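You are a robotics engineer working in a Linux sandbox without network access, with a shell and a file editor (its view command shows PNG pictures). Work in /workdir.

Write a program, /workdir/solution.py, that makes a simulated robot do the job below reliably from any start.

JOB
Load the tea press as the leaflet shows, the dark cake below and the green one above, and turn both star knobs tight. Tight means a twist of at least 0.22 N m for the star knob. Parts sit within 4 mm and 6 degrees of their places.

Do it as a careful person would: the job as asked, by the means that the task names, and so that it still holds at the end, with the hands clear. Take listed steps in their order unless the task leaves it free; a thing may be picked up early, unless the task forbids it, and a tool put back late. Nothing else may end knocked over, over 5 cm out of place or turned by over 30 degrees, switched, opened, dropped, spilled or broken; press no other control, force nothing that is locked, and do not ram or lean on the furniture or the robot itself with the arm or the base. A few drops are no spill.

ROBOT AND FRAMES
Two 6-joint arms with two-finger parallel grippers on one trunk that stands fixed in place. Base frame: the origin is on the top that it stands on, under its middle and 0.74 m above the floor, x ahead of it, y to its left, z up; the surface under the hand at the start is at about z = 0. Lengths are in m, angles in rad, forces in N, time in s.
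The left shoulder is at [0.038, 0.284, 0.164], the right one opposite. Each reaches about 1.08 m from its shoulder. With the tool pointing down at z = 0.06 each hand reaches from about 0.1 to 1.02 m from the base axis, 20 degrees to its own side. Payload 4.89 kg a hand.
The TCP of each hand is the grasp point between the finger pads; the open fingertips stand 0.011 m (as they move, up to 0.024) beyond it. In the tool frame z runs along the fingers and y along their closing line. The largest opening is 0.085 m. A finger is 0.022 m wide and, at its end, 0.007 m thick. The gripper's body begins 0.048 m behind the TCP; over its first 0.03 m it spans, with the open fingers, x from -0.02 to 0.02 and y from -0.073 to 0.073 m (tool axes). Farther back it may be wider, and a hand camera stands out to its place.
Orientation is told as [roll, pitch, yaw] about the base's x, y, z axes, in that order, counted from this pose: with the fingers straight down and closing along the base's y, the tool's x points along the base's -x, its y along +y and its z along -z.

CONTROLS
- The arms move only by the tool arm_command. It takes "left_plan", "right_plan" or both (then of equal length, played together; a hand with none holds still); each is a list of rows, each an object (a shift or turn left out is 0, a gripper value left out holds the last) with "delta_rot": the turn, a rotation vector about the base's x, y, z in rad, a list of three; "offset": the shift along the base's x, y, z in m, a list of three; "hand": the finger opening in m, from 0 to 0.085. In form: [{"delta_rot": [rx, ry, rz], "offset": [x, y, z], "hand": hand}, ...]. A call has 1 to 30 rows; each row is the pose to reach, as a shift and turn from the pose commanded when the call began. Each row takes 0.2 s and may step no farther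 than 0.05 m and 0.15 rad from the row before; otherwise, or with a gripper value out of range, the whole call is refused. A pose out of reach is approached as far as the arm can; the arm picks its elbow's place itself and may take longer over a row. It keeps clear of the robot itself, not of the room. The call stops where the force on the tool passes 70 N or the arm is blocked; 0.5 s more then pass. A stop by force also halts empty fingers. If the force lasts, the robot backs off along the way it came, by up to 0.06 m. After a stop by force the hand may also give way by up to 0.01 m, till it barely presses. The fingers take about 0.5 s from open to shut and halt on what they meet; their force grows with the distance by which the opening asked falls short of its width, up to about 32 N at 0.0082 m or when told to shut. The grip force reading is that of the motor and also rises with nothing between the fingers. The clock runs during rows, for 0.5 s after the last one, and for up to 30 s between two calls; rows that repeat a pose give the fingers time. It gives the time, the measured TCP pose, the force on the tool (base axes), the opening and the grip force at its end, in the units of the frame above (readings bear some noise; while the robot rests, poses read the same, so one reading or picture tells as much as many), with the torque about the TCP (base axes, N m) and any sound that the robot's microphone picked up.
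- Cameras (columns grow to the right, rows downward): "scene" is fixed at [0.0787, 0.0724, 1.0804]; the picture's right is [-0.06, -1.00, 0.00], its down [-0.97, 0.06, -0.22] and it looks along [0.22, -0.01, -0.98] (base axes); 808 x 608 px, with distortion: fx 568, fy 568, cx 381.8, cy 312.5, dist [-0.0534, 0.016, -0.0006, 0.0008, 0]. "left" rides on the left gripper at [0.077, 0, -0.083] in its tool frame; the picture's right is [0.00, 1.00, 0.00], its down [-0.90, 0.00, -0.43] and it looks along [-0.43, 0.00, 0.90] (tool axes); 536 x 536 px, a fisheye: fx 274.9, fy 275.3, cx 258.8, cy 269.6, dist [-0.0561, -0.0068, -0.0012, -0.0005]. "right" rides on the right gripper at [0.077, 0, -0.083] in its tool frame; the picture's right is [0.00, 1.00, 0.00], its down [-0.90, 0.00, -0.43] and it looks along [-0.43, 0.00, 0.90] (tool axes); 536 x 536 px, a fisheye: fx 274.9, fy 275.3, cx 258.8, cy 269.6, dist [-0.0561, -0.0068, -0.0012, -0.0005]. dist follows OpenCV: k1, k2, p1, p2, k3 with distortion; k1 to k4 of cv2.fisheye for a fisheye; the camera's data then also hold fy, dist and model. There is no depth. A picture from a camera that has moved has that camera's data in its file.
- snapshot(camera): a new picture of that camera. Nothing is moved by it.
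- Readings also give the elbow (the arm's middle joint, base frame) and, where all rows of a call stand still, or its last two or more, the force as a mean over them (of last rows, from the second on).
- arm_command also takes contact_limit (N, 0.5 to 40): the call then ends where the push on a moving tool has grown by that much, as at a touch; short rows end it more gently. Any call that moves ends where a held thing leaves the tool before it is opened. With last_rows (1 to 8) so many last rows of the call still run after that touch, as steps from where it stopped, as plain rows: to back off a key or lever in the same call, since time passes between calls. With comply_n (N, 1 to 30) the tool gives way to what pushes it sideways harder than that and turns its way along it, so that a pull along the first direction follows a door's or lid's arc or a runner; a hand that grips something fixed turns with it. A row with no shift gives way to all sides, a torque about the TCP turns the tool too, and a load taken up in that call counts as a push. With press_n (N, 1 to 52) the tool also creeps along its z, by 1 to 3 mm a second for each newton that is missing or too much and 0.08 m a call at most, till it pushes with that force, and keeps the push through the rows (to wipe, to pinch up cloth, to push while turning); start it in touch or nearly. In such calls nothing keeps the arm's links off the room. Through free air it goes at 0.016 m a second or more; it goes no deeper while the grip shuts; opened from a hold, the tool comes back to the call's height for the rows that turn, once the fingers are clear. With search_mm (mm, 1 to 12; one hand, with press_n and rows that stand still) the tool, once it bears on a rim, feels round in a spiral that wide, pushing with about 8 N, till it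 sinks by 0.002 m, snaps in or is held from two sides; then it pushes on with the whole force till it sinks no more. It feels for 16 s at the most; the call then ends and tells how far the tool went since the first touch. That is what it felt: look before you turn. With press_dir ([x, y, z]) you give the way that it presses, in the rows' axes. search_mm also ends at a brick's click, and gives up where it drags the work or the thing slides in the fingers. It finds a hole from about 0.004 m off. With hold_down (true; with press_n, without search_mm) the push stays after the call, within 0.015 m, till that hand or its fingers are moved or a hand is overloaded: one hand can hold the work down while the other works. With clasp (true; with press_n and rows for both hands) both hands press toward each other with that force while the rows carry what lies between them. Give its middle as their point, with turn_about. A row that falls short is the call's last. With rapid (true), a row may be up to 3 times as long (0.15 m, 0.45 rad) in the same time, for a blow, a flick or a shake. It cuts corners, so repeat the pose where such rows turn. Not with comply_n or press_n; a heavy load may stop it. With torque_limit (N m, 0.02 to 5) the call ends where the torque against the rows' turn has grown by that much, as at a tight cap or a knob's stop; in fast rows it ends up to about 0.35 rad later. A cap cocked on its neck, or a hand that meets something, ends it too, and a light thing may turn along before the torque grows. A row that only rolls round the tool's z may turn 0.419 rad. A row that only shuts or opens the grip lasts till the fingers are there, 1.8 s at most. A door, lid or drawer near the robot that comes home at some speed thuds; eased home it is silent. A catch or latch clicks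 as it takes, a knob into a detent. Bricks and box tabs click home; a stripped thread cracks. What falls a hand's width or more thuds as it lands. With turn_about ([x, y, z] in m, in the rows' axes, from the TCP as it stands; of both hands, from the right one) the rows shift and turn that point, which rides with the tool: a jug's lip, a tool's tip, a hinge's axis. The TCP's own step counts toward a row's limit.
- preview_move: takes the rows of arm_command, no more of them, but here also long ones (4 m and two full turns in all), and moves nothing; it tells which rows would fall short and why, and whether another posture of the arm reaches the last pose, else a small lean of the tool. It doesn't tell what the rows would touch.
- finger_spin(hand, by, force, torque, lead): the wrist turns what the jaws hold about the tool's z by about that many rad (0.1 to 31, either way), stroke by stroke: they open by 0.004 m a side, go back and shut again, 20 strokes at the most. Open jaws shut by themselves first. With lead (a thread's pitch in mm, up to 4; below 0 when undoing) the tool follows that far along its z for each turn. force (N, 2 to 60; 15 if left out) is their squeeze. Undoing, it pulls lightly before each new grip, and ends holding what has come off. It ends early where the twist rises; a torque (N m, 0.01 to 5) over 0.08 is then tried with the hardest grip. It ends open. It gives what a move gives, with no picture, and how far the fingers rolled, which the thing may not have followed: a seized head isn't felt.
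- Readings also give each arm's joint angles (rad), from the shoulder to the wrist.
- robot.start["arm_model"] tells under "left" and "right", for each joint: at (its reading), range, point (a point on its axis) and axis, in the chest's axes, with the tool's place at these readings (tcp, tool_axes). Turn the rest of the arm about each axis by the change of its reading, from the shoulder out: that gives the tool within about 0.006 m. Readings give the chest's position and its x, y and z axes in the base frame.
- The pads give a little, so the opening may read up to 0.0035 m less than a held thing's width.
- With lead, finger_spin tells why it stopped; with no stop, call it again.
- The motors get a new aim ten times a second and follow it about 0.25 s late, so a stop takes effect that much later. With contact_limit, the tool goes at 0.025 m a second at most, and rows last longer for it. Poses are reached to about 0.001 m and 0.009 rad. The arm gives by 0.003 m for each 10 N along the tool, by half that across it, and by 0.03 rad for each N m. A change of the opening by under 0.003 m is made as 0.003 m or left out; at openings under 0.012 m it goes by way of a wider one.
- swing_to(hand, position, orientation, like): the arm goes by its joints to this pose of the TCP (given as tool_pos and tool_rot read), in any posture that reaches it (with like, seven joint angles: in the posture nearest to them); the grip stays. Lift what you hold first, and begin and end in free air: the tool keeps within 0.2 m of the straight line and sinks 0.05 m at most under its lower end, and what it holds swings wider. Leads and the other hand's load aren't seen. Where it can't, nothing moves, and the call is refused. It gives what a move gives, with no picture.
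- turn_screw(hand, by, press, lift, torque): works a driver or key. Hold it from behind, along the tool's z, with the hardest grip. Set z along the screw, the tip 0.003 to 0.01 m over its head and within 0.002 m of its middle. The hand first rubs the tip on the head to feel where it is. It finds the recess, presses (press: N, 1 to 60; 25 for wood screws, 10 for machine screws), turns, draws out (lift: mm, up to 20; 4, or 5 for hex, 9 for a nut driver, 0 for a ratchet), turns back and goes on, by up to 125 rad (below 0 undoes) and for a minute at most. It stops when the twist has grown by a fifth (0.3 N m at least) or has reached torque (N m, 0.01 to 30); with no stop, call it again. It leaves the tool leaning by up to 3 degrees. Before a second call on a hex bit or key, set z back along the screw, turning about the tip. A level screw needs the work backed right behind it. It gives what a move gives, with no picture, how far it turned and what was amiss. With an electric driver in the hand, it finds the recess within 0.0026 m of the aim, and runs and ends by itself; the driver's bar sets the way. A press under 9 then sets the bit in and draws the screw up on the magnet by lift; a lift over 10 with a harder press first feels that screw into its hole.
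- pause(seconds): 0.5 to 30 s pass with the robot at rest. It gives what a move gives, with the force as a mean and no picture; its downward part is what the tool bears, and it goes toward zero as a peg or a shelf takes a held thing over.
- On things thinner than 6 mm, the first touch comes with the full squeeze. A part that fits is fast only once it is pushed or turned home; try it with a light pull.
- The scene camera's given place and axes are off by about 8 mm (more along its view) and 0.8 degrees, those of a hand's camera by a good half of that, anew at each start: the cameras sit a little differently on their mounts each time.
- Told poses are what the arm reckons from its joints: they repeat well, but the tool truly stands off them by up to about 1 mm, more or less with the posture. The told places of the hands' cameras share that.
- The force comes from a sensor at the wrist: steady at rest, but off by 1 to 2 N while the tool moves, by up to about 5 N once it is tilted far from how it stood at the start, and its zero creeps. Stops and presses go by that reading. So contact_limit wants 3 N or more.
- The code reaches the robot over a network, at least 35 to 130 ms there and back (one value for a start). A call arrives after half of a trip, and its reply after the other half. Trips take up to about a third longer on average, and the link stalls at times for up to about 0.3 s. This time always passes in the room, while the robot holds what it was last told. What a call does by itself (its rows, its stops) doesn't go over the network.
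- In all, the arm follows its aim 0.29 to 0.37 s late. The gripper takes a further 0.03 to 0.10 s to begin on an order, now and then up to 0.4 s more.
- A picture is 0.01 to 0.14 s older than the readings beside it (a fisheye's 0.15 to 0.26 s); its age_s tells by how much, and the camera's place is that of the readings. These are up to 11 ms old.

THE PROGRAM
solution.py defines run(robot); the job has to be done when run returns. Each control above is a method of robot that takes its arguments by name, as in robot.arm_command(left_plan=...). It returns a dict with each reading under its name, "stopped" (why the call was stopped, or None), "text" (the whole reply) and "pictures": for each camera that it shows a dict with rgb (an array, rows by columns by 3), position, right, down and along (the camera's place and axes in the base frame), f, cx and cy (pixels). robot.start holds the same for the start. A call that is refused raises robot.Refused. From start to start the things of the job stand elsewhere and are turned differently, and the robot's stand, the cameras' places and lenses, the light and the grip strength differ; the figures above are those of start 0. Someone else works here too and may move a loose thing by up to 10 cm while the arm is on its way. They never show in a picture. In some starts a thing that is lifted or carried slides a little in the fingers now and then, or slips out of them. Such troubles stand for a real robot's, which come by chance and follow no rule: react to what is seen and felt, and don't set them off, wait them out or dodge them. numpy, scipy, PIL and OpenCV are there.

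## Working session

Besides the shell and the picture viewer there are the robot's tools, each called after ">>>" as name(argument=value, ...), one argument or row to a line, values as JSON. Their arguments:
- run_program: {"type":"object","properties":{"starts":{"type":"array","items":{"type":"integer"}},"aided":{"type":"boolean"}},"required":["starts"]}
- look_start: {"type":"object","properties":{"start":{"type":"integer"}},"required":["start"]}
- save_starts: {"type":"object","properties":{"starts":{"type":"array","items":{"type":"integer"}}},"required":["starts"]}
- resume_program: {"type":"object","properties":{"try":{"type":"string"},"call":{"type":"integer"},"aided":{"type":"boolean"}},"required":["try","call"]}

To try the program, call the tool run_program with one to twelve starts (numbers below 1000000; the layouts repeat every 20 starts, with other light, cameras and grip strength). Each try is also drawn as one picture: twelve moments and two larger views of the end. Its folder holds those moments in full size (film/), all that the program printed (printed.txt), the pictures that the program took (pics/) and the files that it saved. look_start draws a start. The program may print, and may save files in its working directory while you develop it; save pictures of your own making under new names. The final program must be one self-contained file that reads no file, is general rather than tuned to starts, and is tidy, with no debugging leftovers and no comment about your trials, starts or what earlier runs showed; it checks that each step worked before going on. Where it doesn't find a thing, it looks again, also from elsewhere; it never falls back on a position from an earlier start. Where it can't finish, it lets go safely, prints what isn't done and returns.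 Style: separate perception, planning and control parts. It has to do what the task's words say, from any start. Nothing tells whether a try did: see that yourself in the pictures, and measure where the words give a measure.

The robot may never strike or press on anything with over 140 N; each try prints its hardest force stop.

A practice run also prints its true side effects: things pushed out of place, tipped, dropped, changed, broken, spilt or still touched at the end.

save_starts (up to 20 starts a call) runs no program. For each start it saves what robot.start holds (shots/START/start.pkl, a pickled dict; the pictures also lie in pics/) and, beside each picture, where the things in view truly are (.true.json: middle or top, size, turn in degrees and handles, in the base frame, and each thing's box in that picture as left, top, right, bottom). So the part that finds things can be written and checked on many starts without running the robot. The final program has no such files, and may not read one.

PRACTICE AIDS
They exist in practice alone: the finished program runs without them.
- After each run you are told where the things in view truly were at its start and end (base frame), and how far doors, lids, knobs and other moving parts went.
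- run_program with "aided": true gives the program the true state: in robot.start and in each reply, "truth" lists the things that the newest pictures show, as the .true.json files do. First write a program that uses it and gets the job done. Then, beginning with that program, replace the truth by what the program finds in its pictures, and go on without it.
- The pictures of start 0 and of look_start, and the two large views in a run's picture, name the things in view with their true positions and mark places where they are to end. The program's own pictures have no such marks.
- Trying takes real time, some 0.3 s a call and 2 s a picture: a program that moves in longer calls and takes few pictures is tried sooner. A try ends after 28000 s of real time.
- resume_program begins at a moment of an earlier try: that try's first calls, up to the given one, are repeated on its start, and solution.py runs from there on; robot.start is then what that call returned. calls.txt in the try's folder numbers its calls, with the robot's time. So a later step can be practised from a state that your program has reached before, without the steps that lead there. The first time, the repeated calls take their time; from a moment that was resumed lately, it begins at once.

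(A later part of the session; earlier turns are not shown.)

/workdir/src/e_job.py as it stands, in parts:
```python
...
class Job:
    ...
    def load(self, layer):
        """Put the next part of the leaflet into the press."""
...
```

View /workdir/runs/057_start56115/film.png

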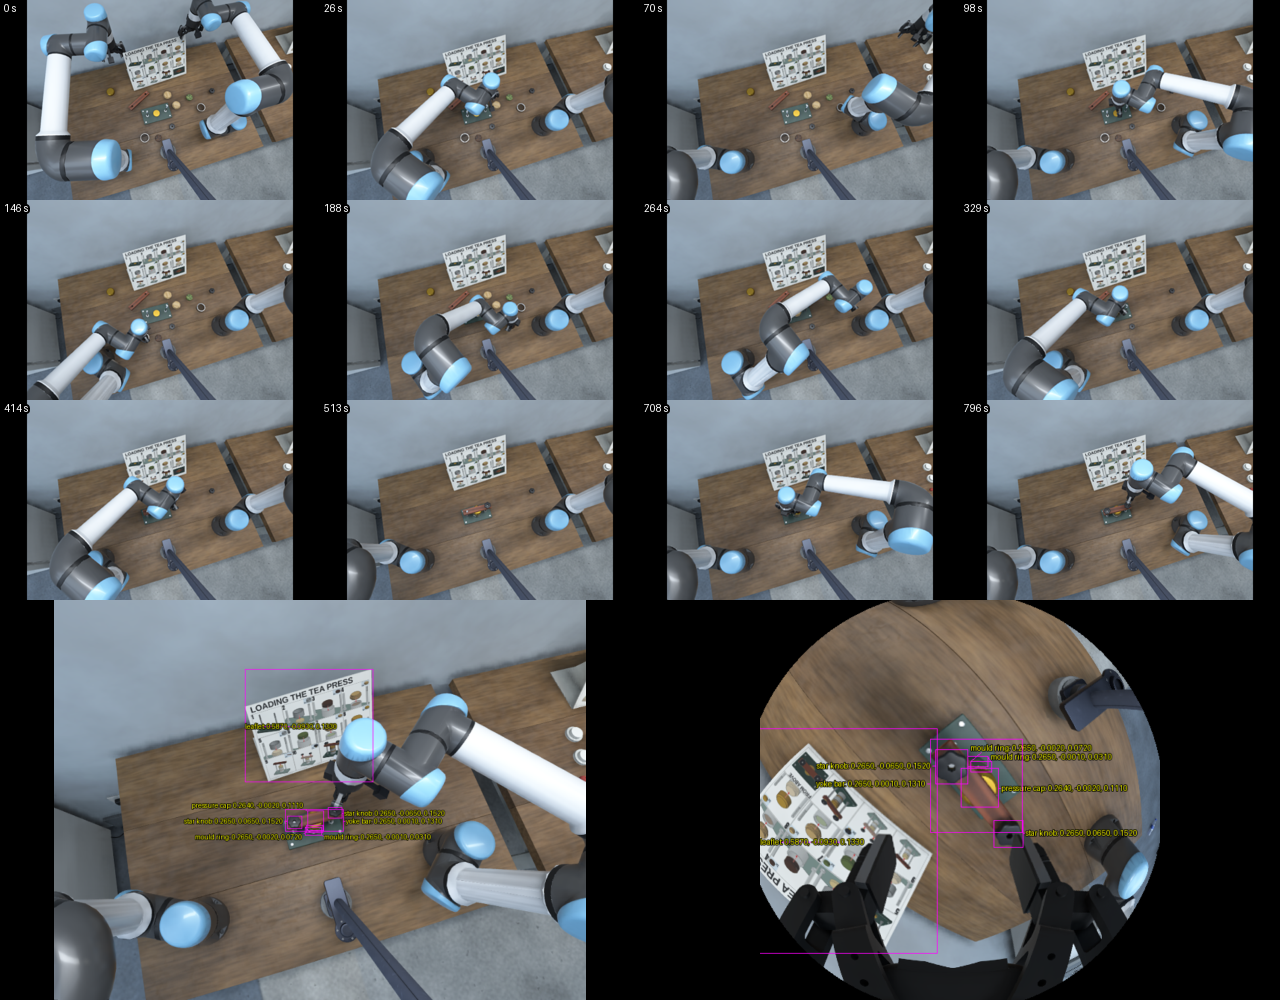

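View /workdir/runs/057_start53052/film.png

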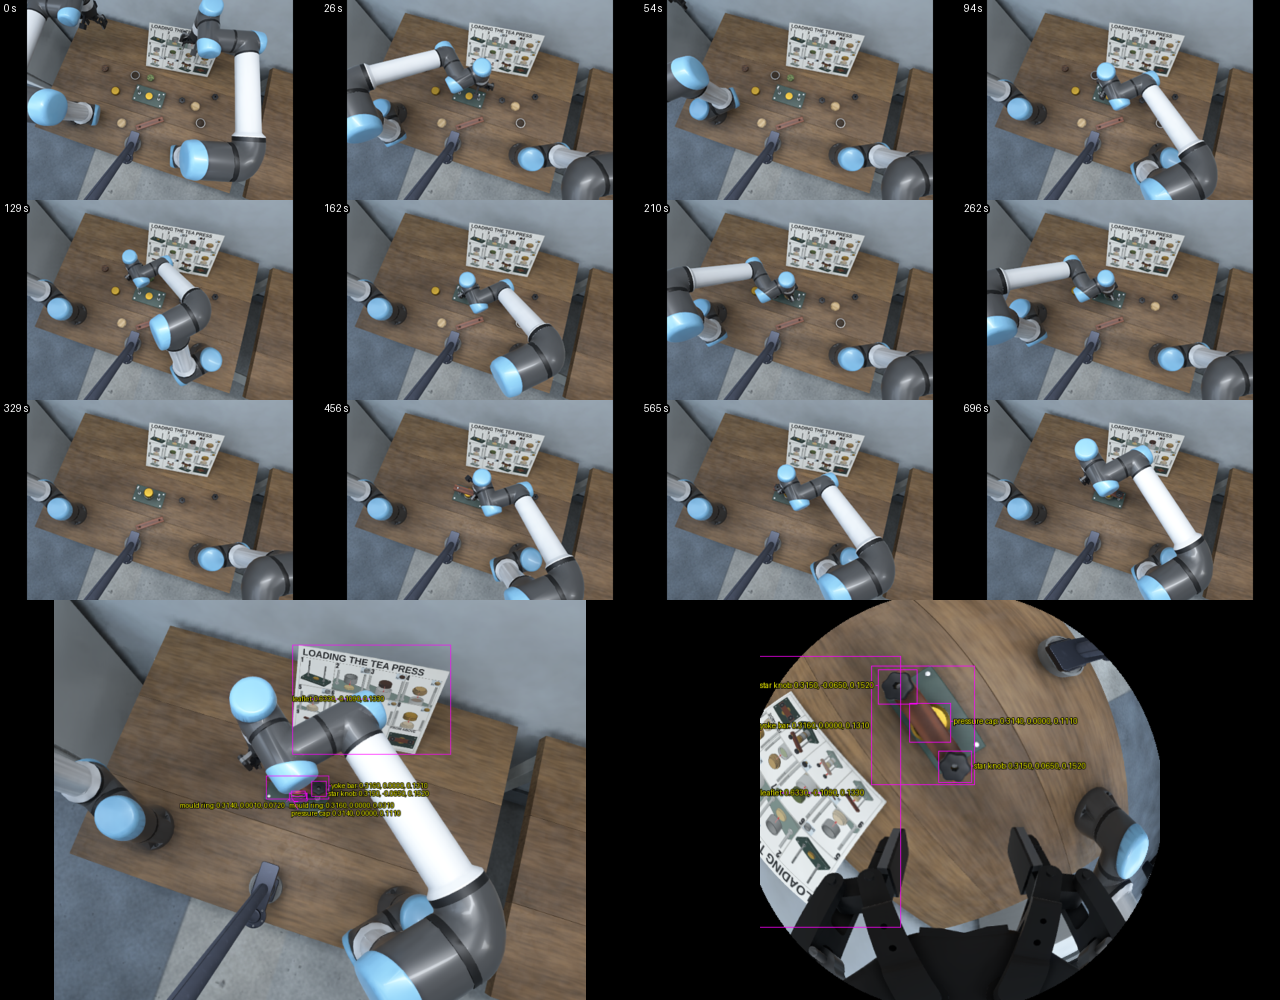

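View /workdir/runs/057_start55094/film.png

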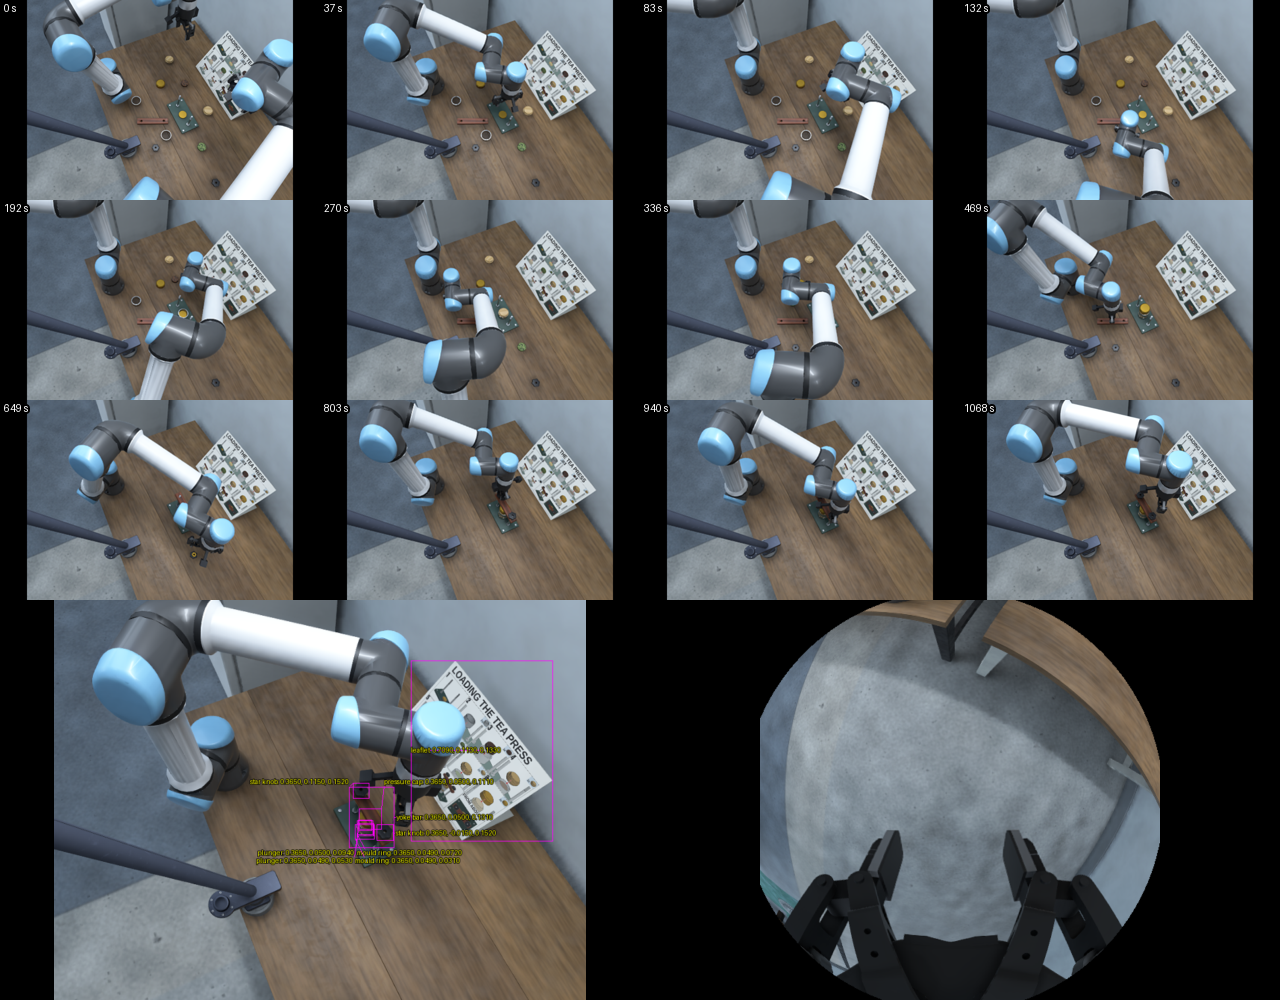

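```bash
cd /workdir && ls runs/057_start56115 runs/057_start56115/film; ls runs/057_start56115/pics | wc -l; cat dev/t25.py; for d in runs/057_*; do echo $d; grep -iE "thud|crack|hardest" $d/calls.txt $d/printed.txt | head; done
```

```text
runs/057_start56115:
calls.txt
film
film.png
pics
printed.txt
solution.py

runs/057_start56115/film:
00_0s.png
01_26s.png
02_70s.png
03_98s.png
04_146s.png
05_188s.png
06_264s.png
07_329s.png
08_414s.png
09_513s.png
10_708s.png
11_796s.png
144
exec(open('/workdir/dev/lib.py').read())
run=sys.argv[1]; n=int(sys.argv[2]); k=int(sys.argv[3]) if len(sys.argv)>3 else 12
fs=sorted(glob.glob(f'/workdir/{run}/pics/*_*.png'),key=lambda f:int(f.split('/')[-1].split('_')[0]))
fs=fs[n:][:k]
ims=[]
for f in fs:
    im=cv2.imread(f); im=cv2.resize(np.clip(im*1.3,0,255).astype(np.uint8),(300,300),interpolation=cv2.INTER_AREA)
    p=json.load(open(f[:-3]+'json'))
    ims.append(label(im,f.split('/')[-1]+' %.3f %.3f %.3f'%tuple(p['position'])))
sheet(ims,6)
runs/057_start49968
runs/057_start50989
runs/057_start51010
runs/057_start52031
runs/057_start53052
runs/057_start54073
runs/057_start55094
runs/057_start56115
```

```bash
cd /workdir && cat > dev/t40.py <<'EOF'
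import glob, json, re, sys
import numpy as np, cv2
press={49968:(0.365,-0.05),50989:(0.365,0.05),51010:(0.365,0.05),52031:(0.365,-0.05),53052:(0.315,0.0),54073:(0.265,0.05),55094:(0.365,0.05),56115:(0.265,0.0)}
rows=[]
for s,(x,y) in press.items():
    fs=sorted(glob.glob(f'runs/057_start{s}/pics/*_*.png'),key=lambda f:int(f.split('/')[-1].split('_')[0]))
    fs=[f for f in fs if 'scene' in f]
    tiles=[]
    for f in fs:
        c=json.load(open(f[:-3]+'json'))
        d=np.array([x,y,0.05])-np.array(c['position'])
        v=np.array([d@np.array(c[k]) for k in('right','down','along')])
        fx=c.get('f',c.get('fx'))
        u,w=c['cx']+fx*v[0]/v[2],c['cy']+fx*v[1]/v[2]
        im=cv2.imread(f)
        t=cv2.getRectSubPix(im,(70,70),(float(u),float(w)))
        t=cv2.resize(t,(105,105),interpolation=cv2.INTER_CUBIC)
        cv2.putText(t,f.split('/')[-1].split('_')[0],(2,12),0,0.4,(0,255,255),1)
        tiles.append(t)
    print(s,len(tiles))
    tiles=(tiles+[np.zeros((105,105,3),np.uint8)]*18)[:18]
    cv2.putText(tiles[0],str(s),(2,100),0,0.45,(255,255,255),1)
    rows.append(np.hstack(tiles))
cv2.imwrite('dev/a.png',np.vstack(rows))
EOF
python dev/t40.py; sed -n 1,400p src/e_job.py | grep -n "def " 
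```

```text
49968 1
50989 1
51010 1
52031 1
53052 1
54073 1
55094 1
56115 1
16:    def __init__(self, robot):
28:    def balls(self, arm):
32:    def route(self, arm, goal, floor):
37:    def travel(self, goal, floor=0.12, **options):
40:    def park(self, arm):
45:    def use(self, arm):
54:    def look_from(self, pose):
65:    def sweep(self, places):
70:    def survey(self):
97:    def calibrate_camera(self):
101:        def fits_with(places):
119:    def note(self, view, area=WORK_AREA, expected=None):
123:        def in_view(part):
129:        def trusted(part):
137:    def views_round(self, place):
149:    def hunt(self, views, kind, known):
155:    def identify(self, kind, views, place, known):
172:    def examine(self, kind, place):
189:    def search(self, kind):
212:    def lose(self, part):
219:    def reach(self, plan, opening):
230:    def take(self, kind):
254:    def confirm(self, part, grasp):
273:    def close_on(self, part, grasp):
291:    def sight_in_hand(self, part):
305:    def check_grip(self):
314:    def set_aside(self):
329:    def shove(self, part):
351:    def persist(self, step):
366:    def free_hand(self):
382:    def bring(self, place, entry, yaws):
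392:    def sight_on_press(self, kind, pose):
400:    def fell_into_place(self, layer):
```

```bash
cd /workdir && cat > dev/t40.py <<'EOF'
import glob, json, re, sys
import numpy as np, cv2
press={49968:(0.365,-0.05),50989:(0.365,0.05),51010:(0.365,0.05),52031:(0.365,-0.05),53052:(0.315,0.0),54073:(0.265,0.05),55094:(0.365,0.05),56115:(0.265,0.0)}
rows=[]
N=16
for s,(x,y) in press.items():
    fs=sorted(glob.glob(f'runs/057_start{s}/pics/*_*.png'),key=lambda f:int(f.split('/')[-1].split('_')[0]))
    tiles=[]
    for f in fs:
        if 'scene' in f: continue
        c=json.load(open(f[:-3]+'json'))
        p=np.array(c['position'])
        d=np.array([x,y,0.055])-p
        if np.hypot(*d[:2])>0.10 or p[2]>0.34: continue
        v=np.array([d@np.array(c[k]) for k in('right','down','along')])
        fx=c.get('f',c.get('fx'))
        r=np.hypot(v[0],v[1]); th=np.arctan2(r,v[2])
        u,w=c['cx']+fx*th*v[0]/r,c['cy']+fx*th*v[1]/r
        im=cv2.imread(f)
        t=cv2.getRectSubPix(im,(150,150),(float(u),float(w)))
        t=cv2.resize(np.clip(t*1.25,0,255).astype(np.uint8),(110,110),interpolation=cv2.INTER_AREA)
        cv2.putText(t,f.split('/')[-1].split('_')[0],(2,12),0,0.4,(0,255,255),1)
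        tiles.append(t)
    print(s,len(tiles))
    idx=np.unique(np.linspace(0,len(tiles)-1,min(len(tiles),2*N)).round().astype(int))
    tiles=[tiles[i] for i in idx]
    tiles=(tiles+[np.zeros((110,110,3),np.uint8)]*2*N)[:2*N]
    cv2.putText(tiles[0],str(s),(2,104),0,0.45,(255,255,255),1)
    rows.append(np.vstack([np.hstack(tiles[:N]),np.hstack(tiles[N:])]))
cv2.imwrite('dev/a.png',np.vstack(rows[:4]))
cv2.imwrite('dev/b.png',np.vstack(rows[4:]))
EOF
python dev/t40.py
```

```text
49968 32
50989 31
51010 31
52031 35
53052 33
54073 32
55094 38
56115 33
```

View /workdir/dev/a.png

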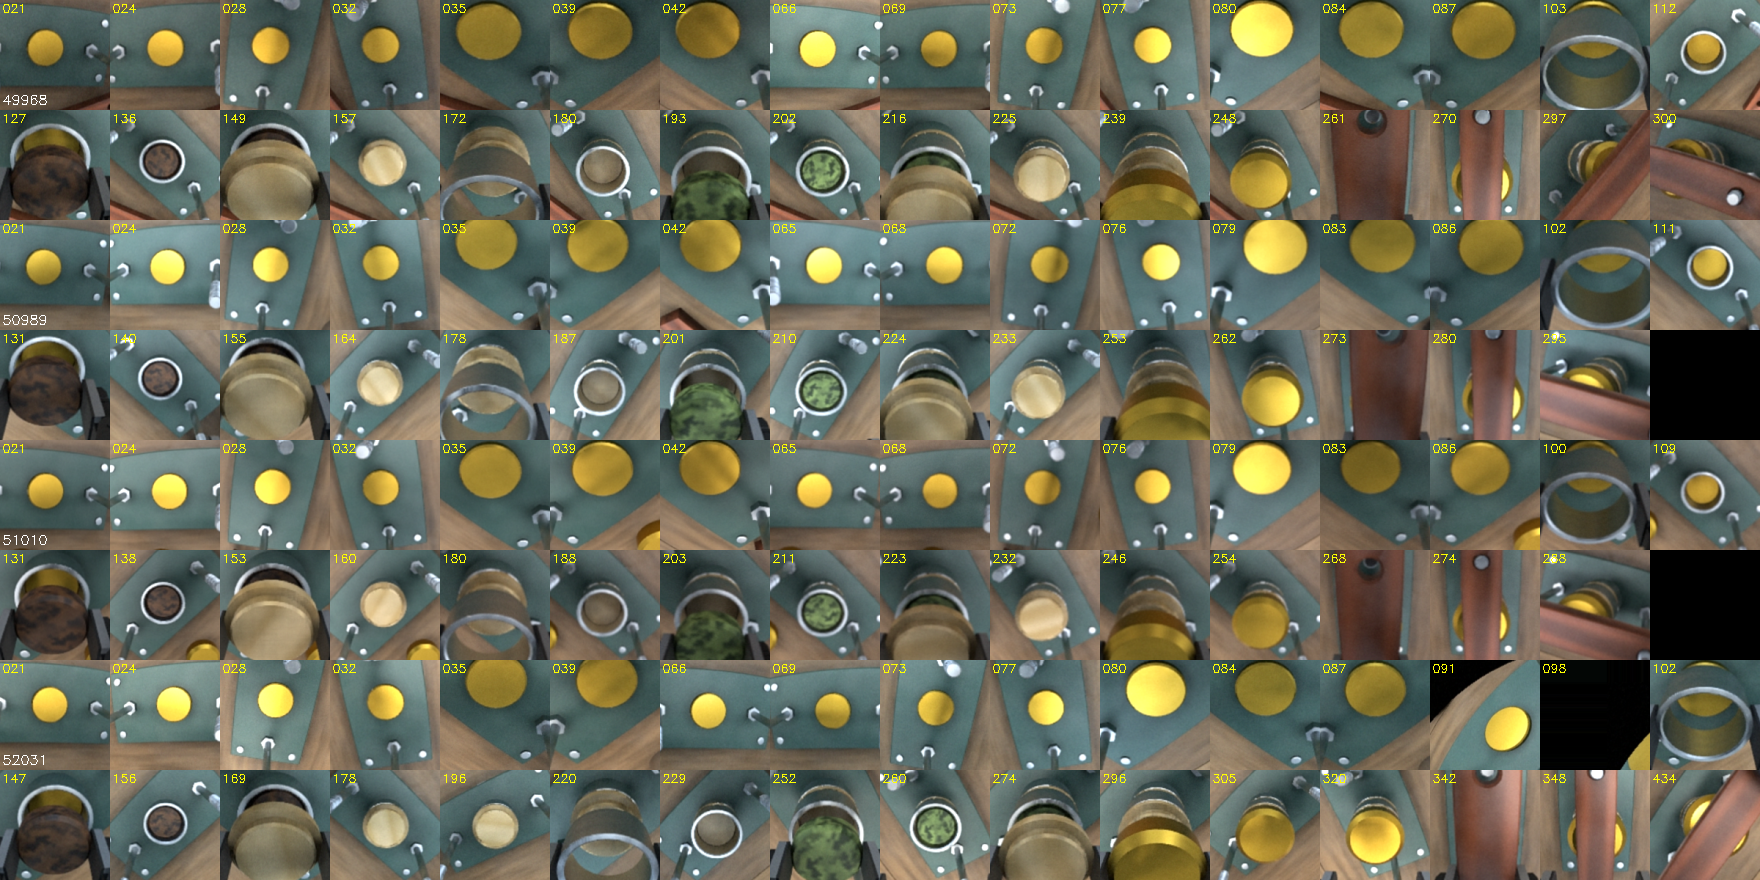

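View /workdir/dev/b.png

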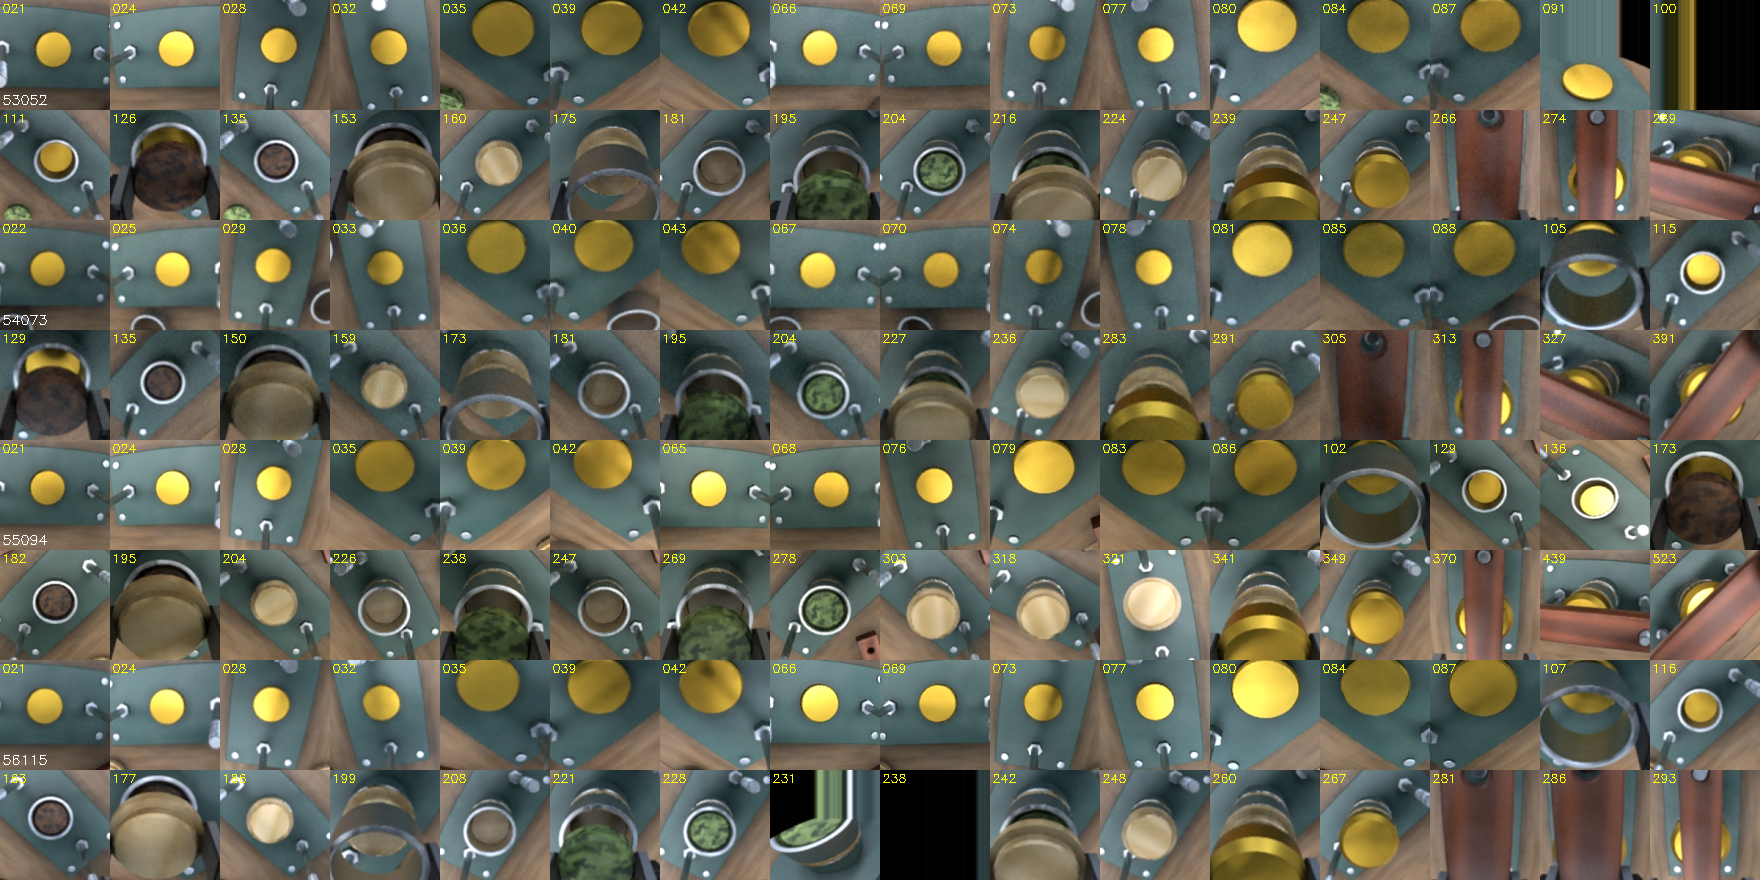

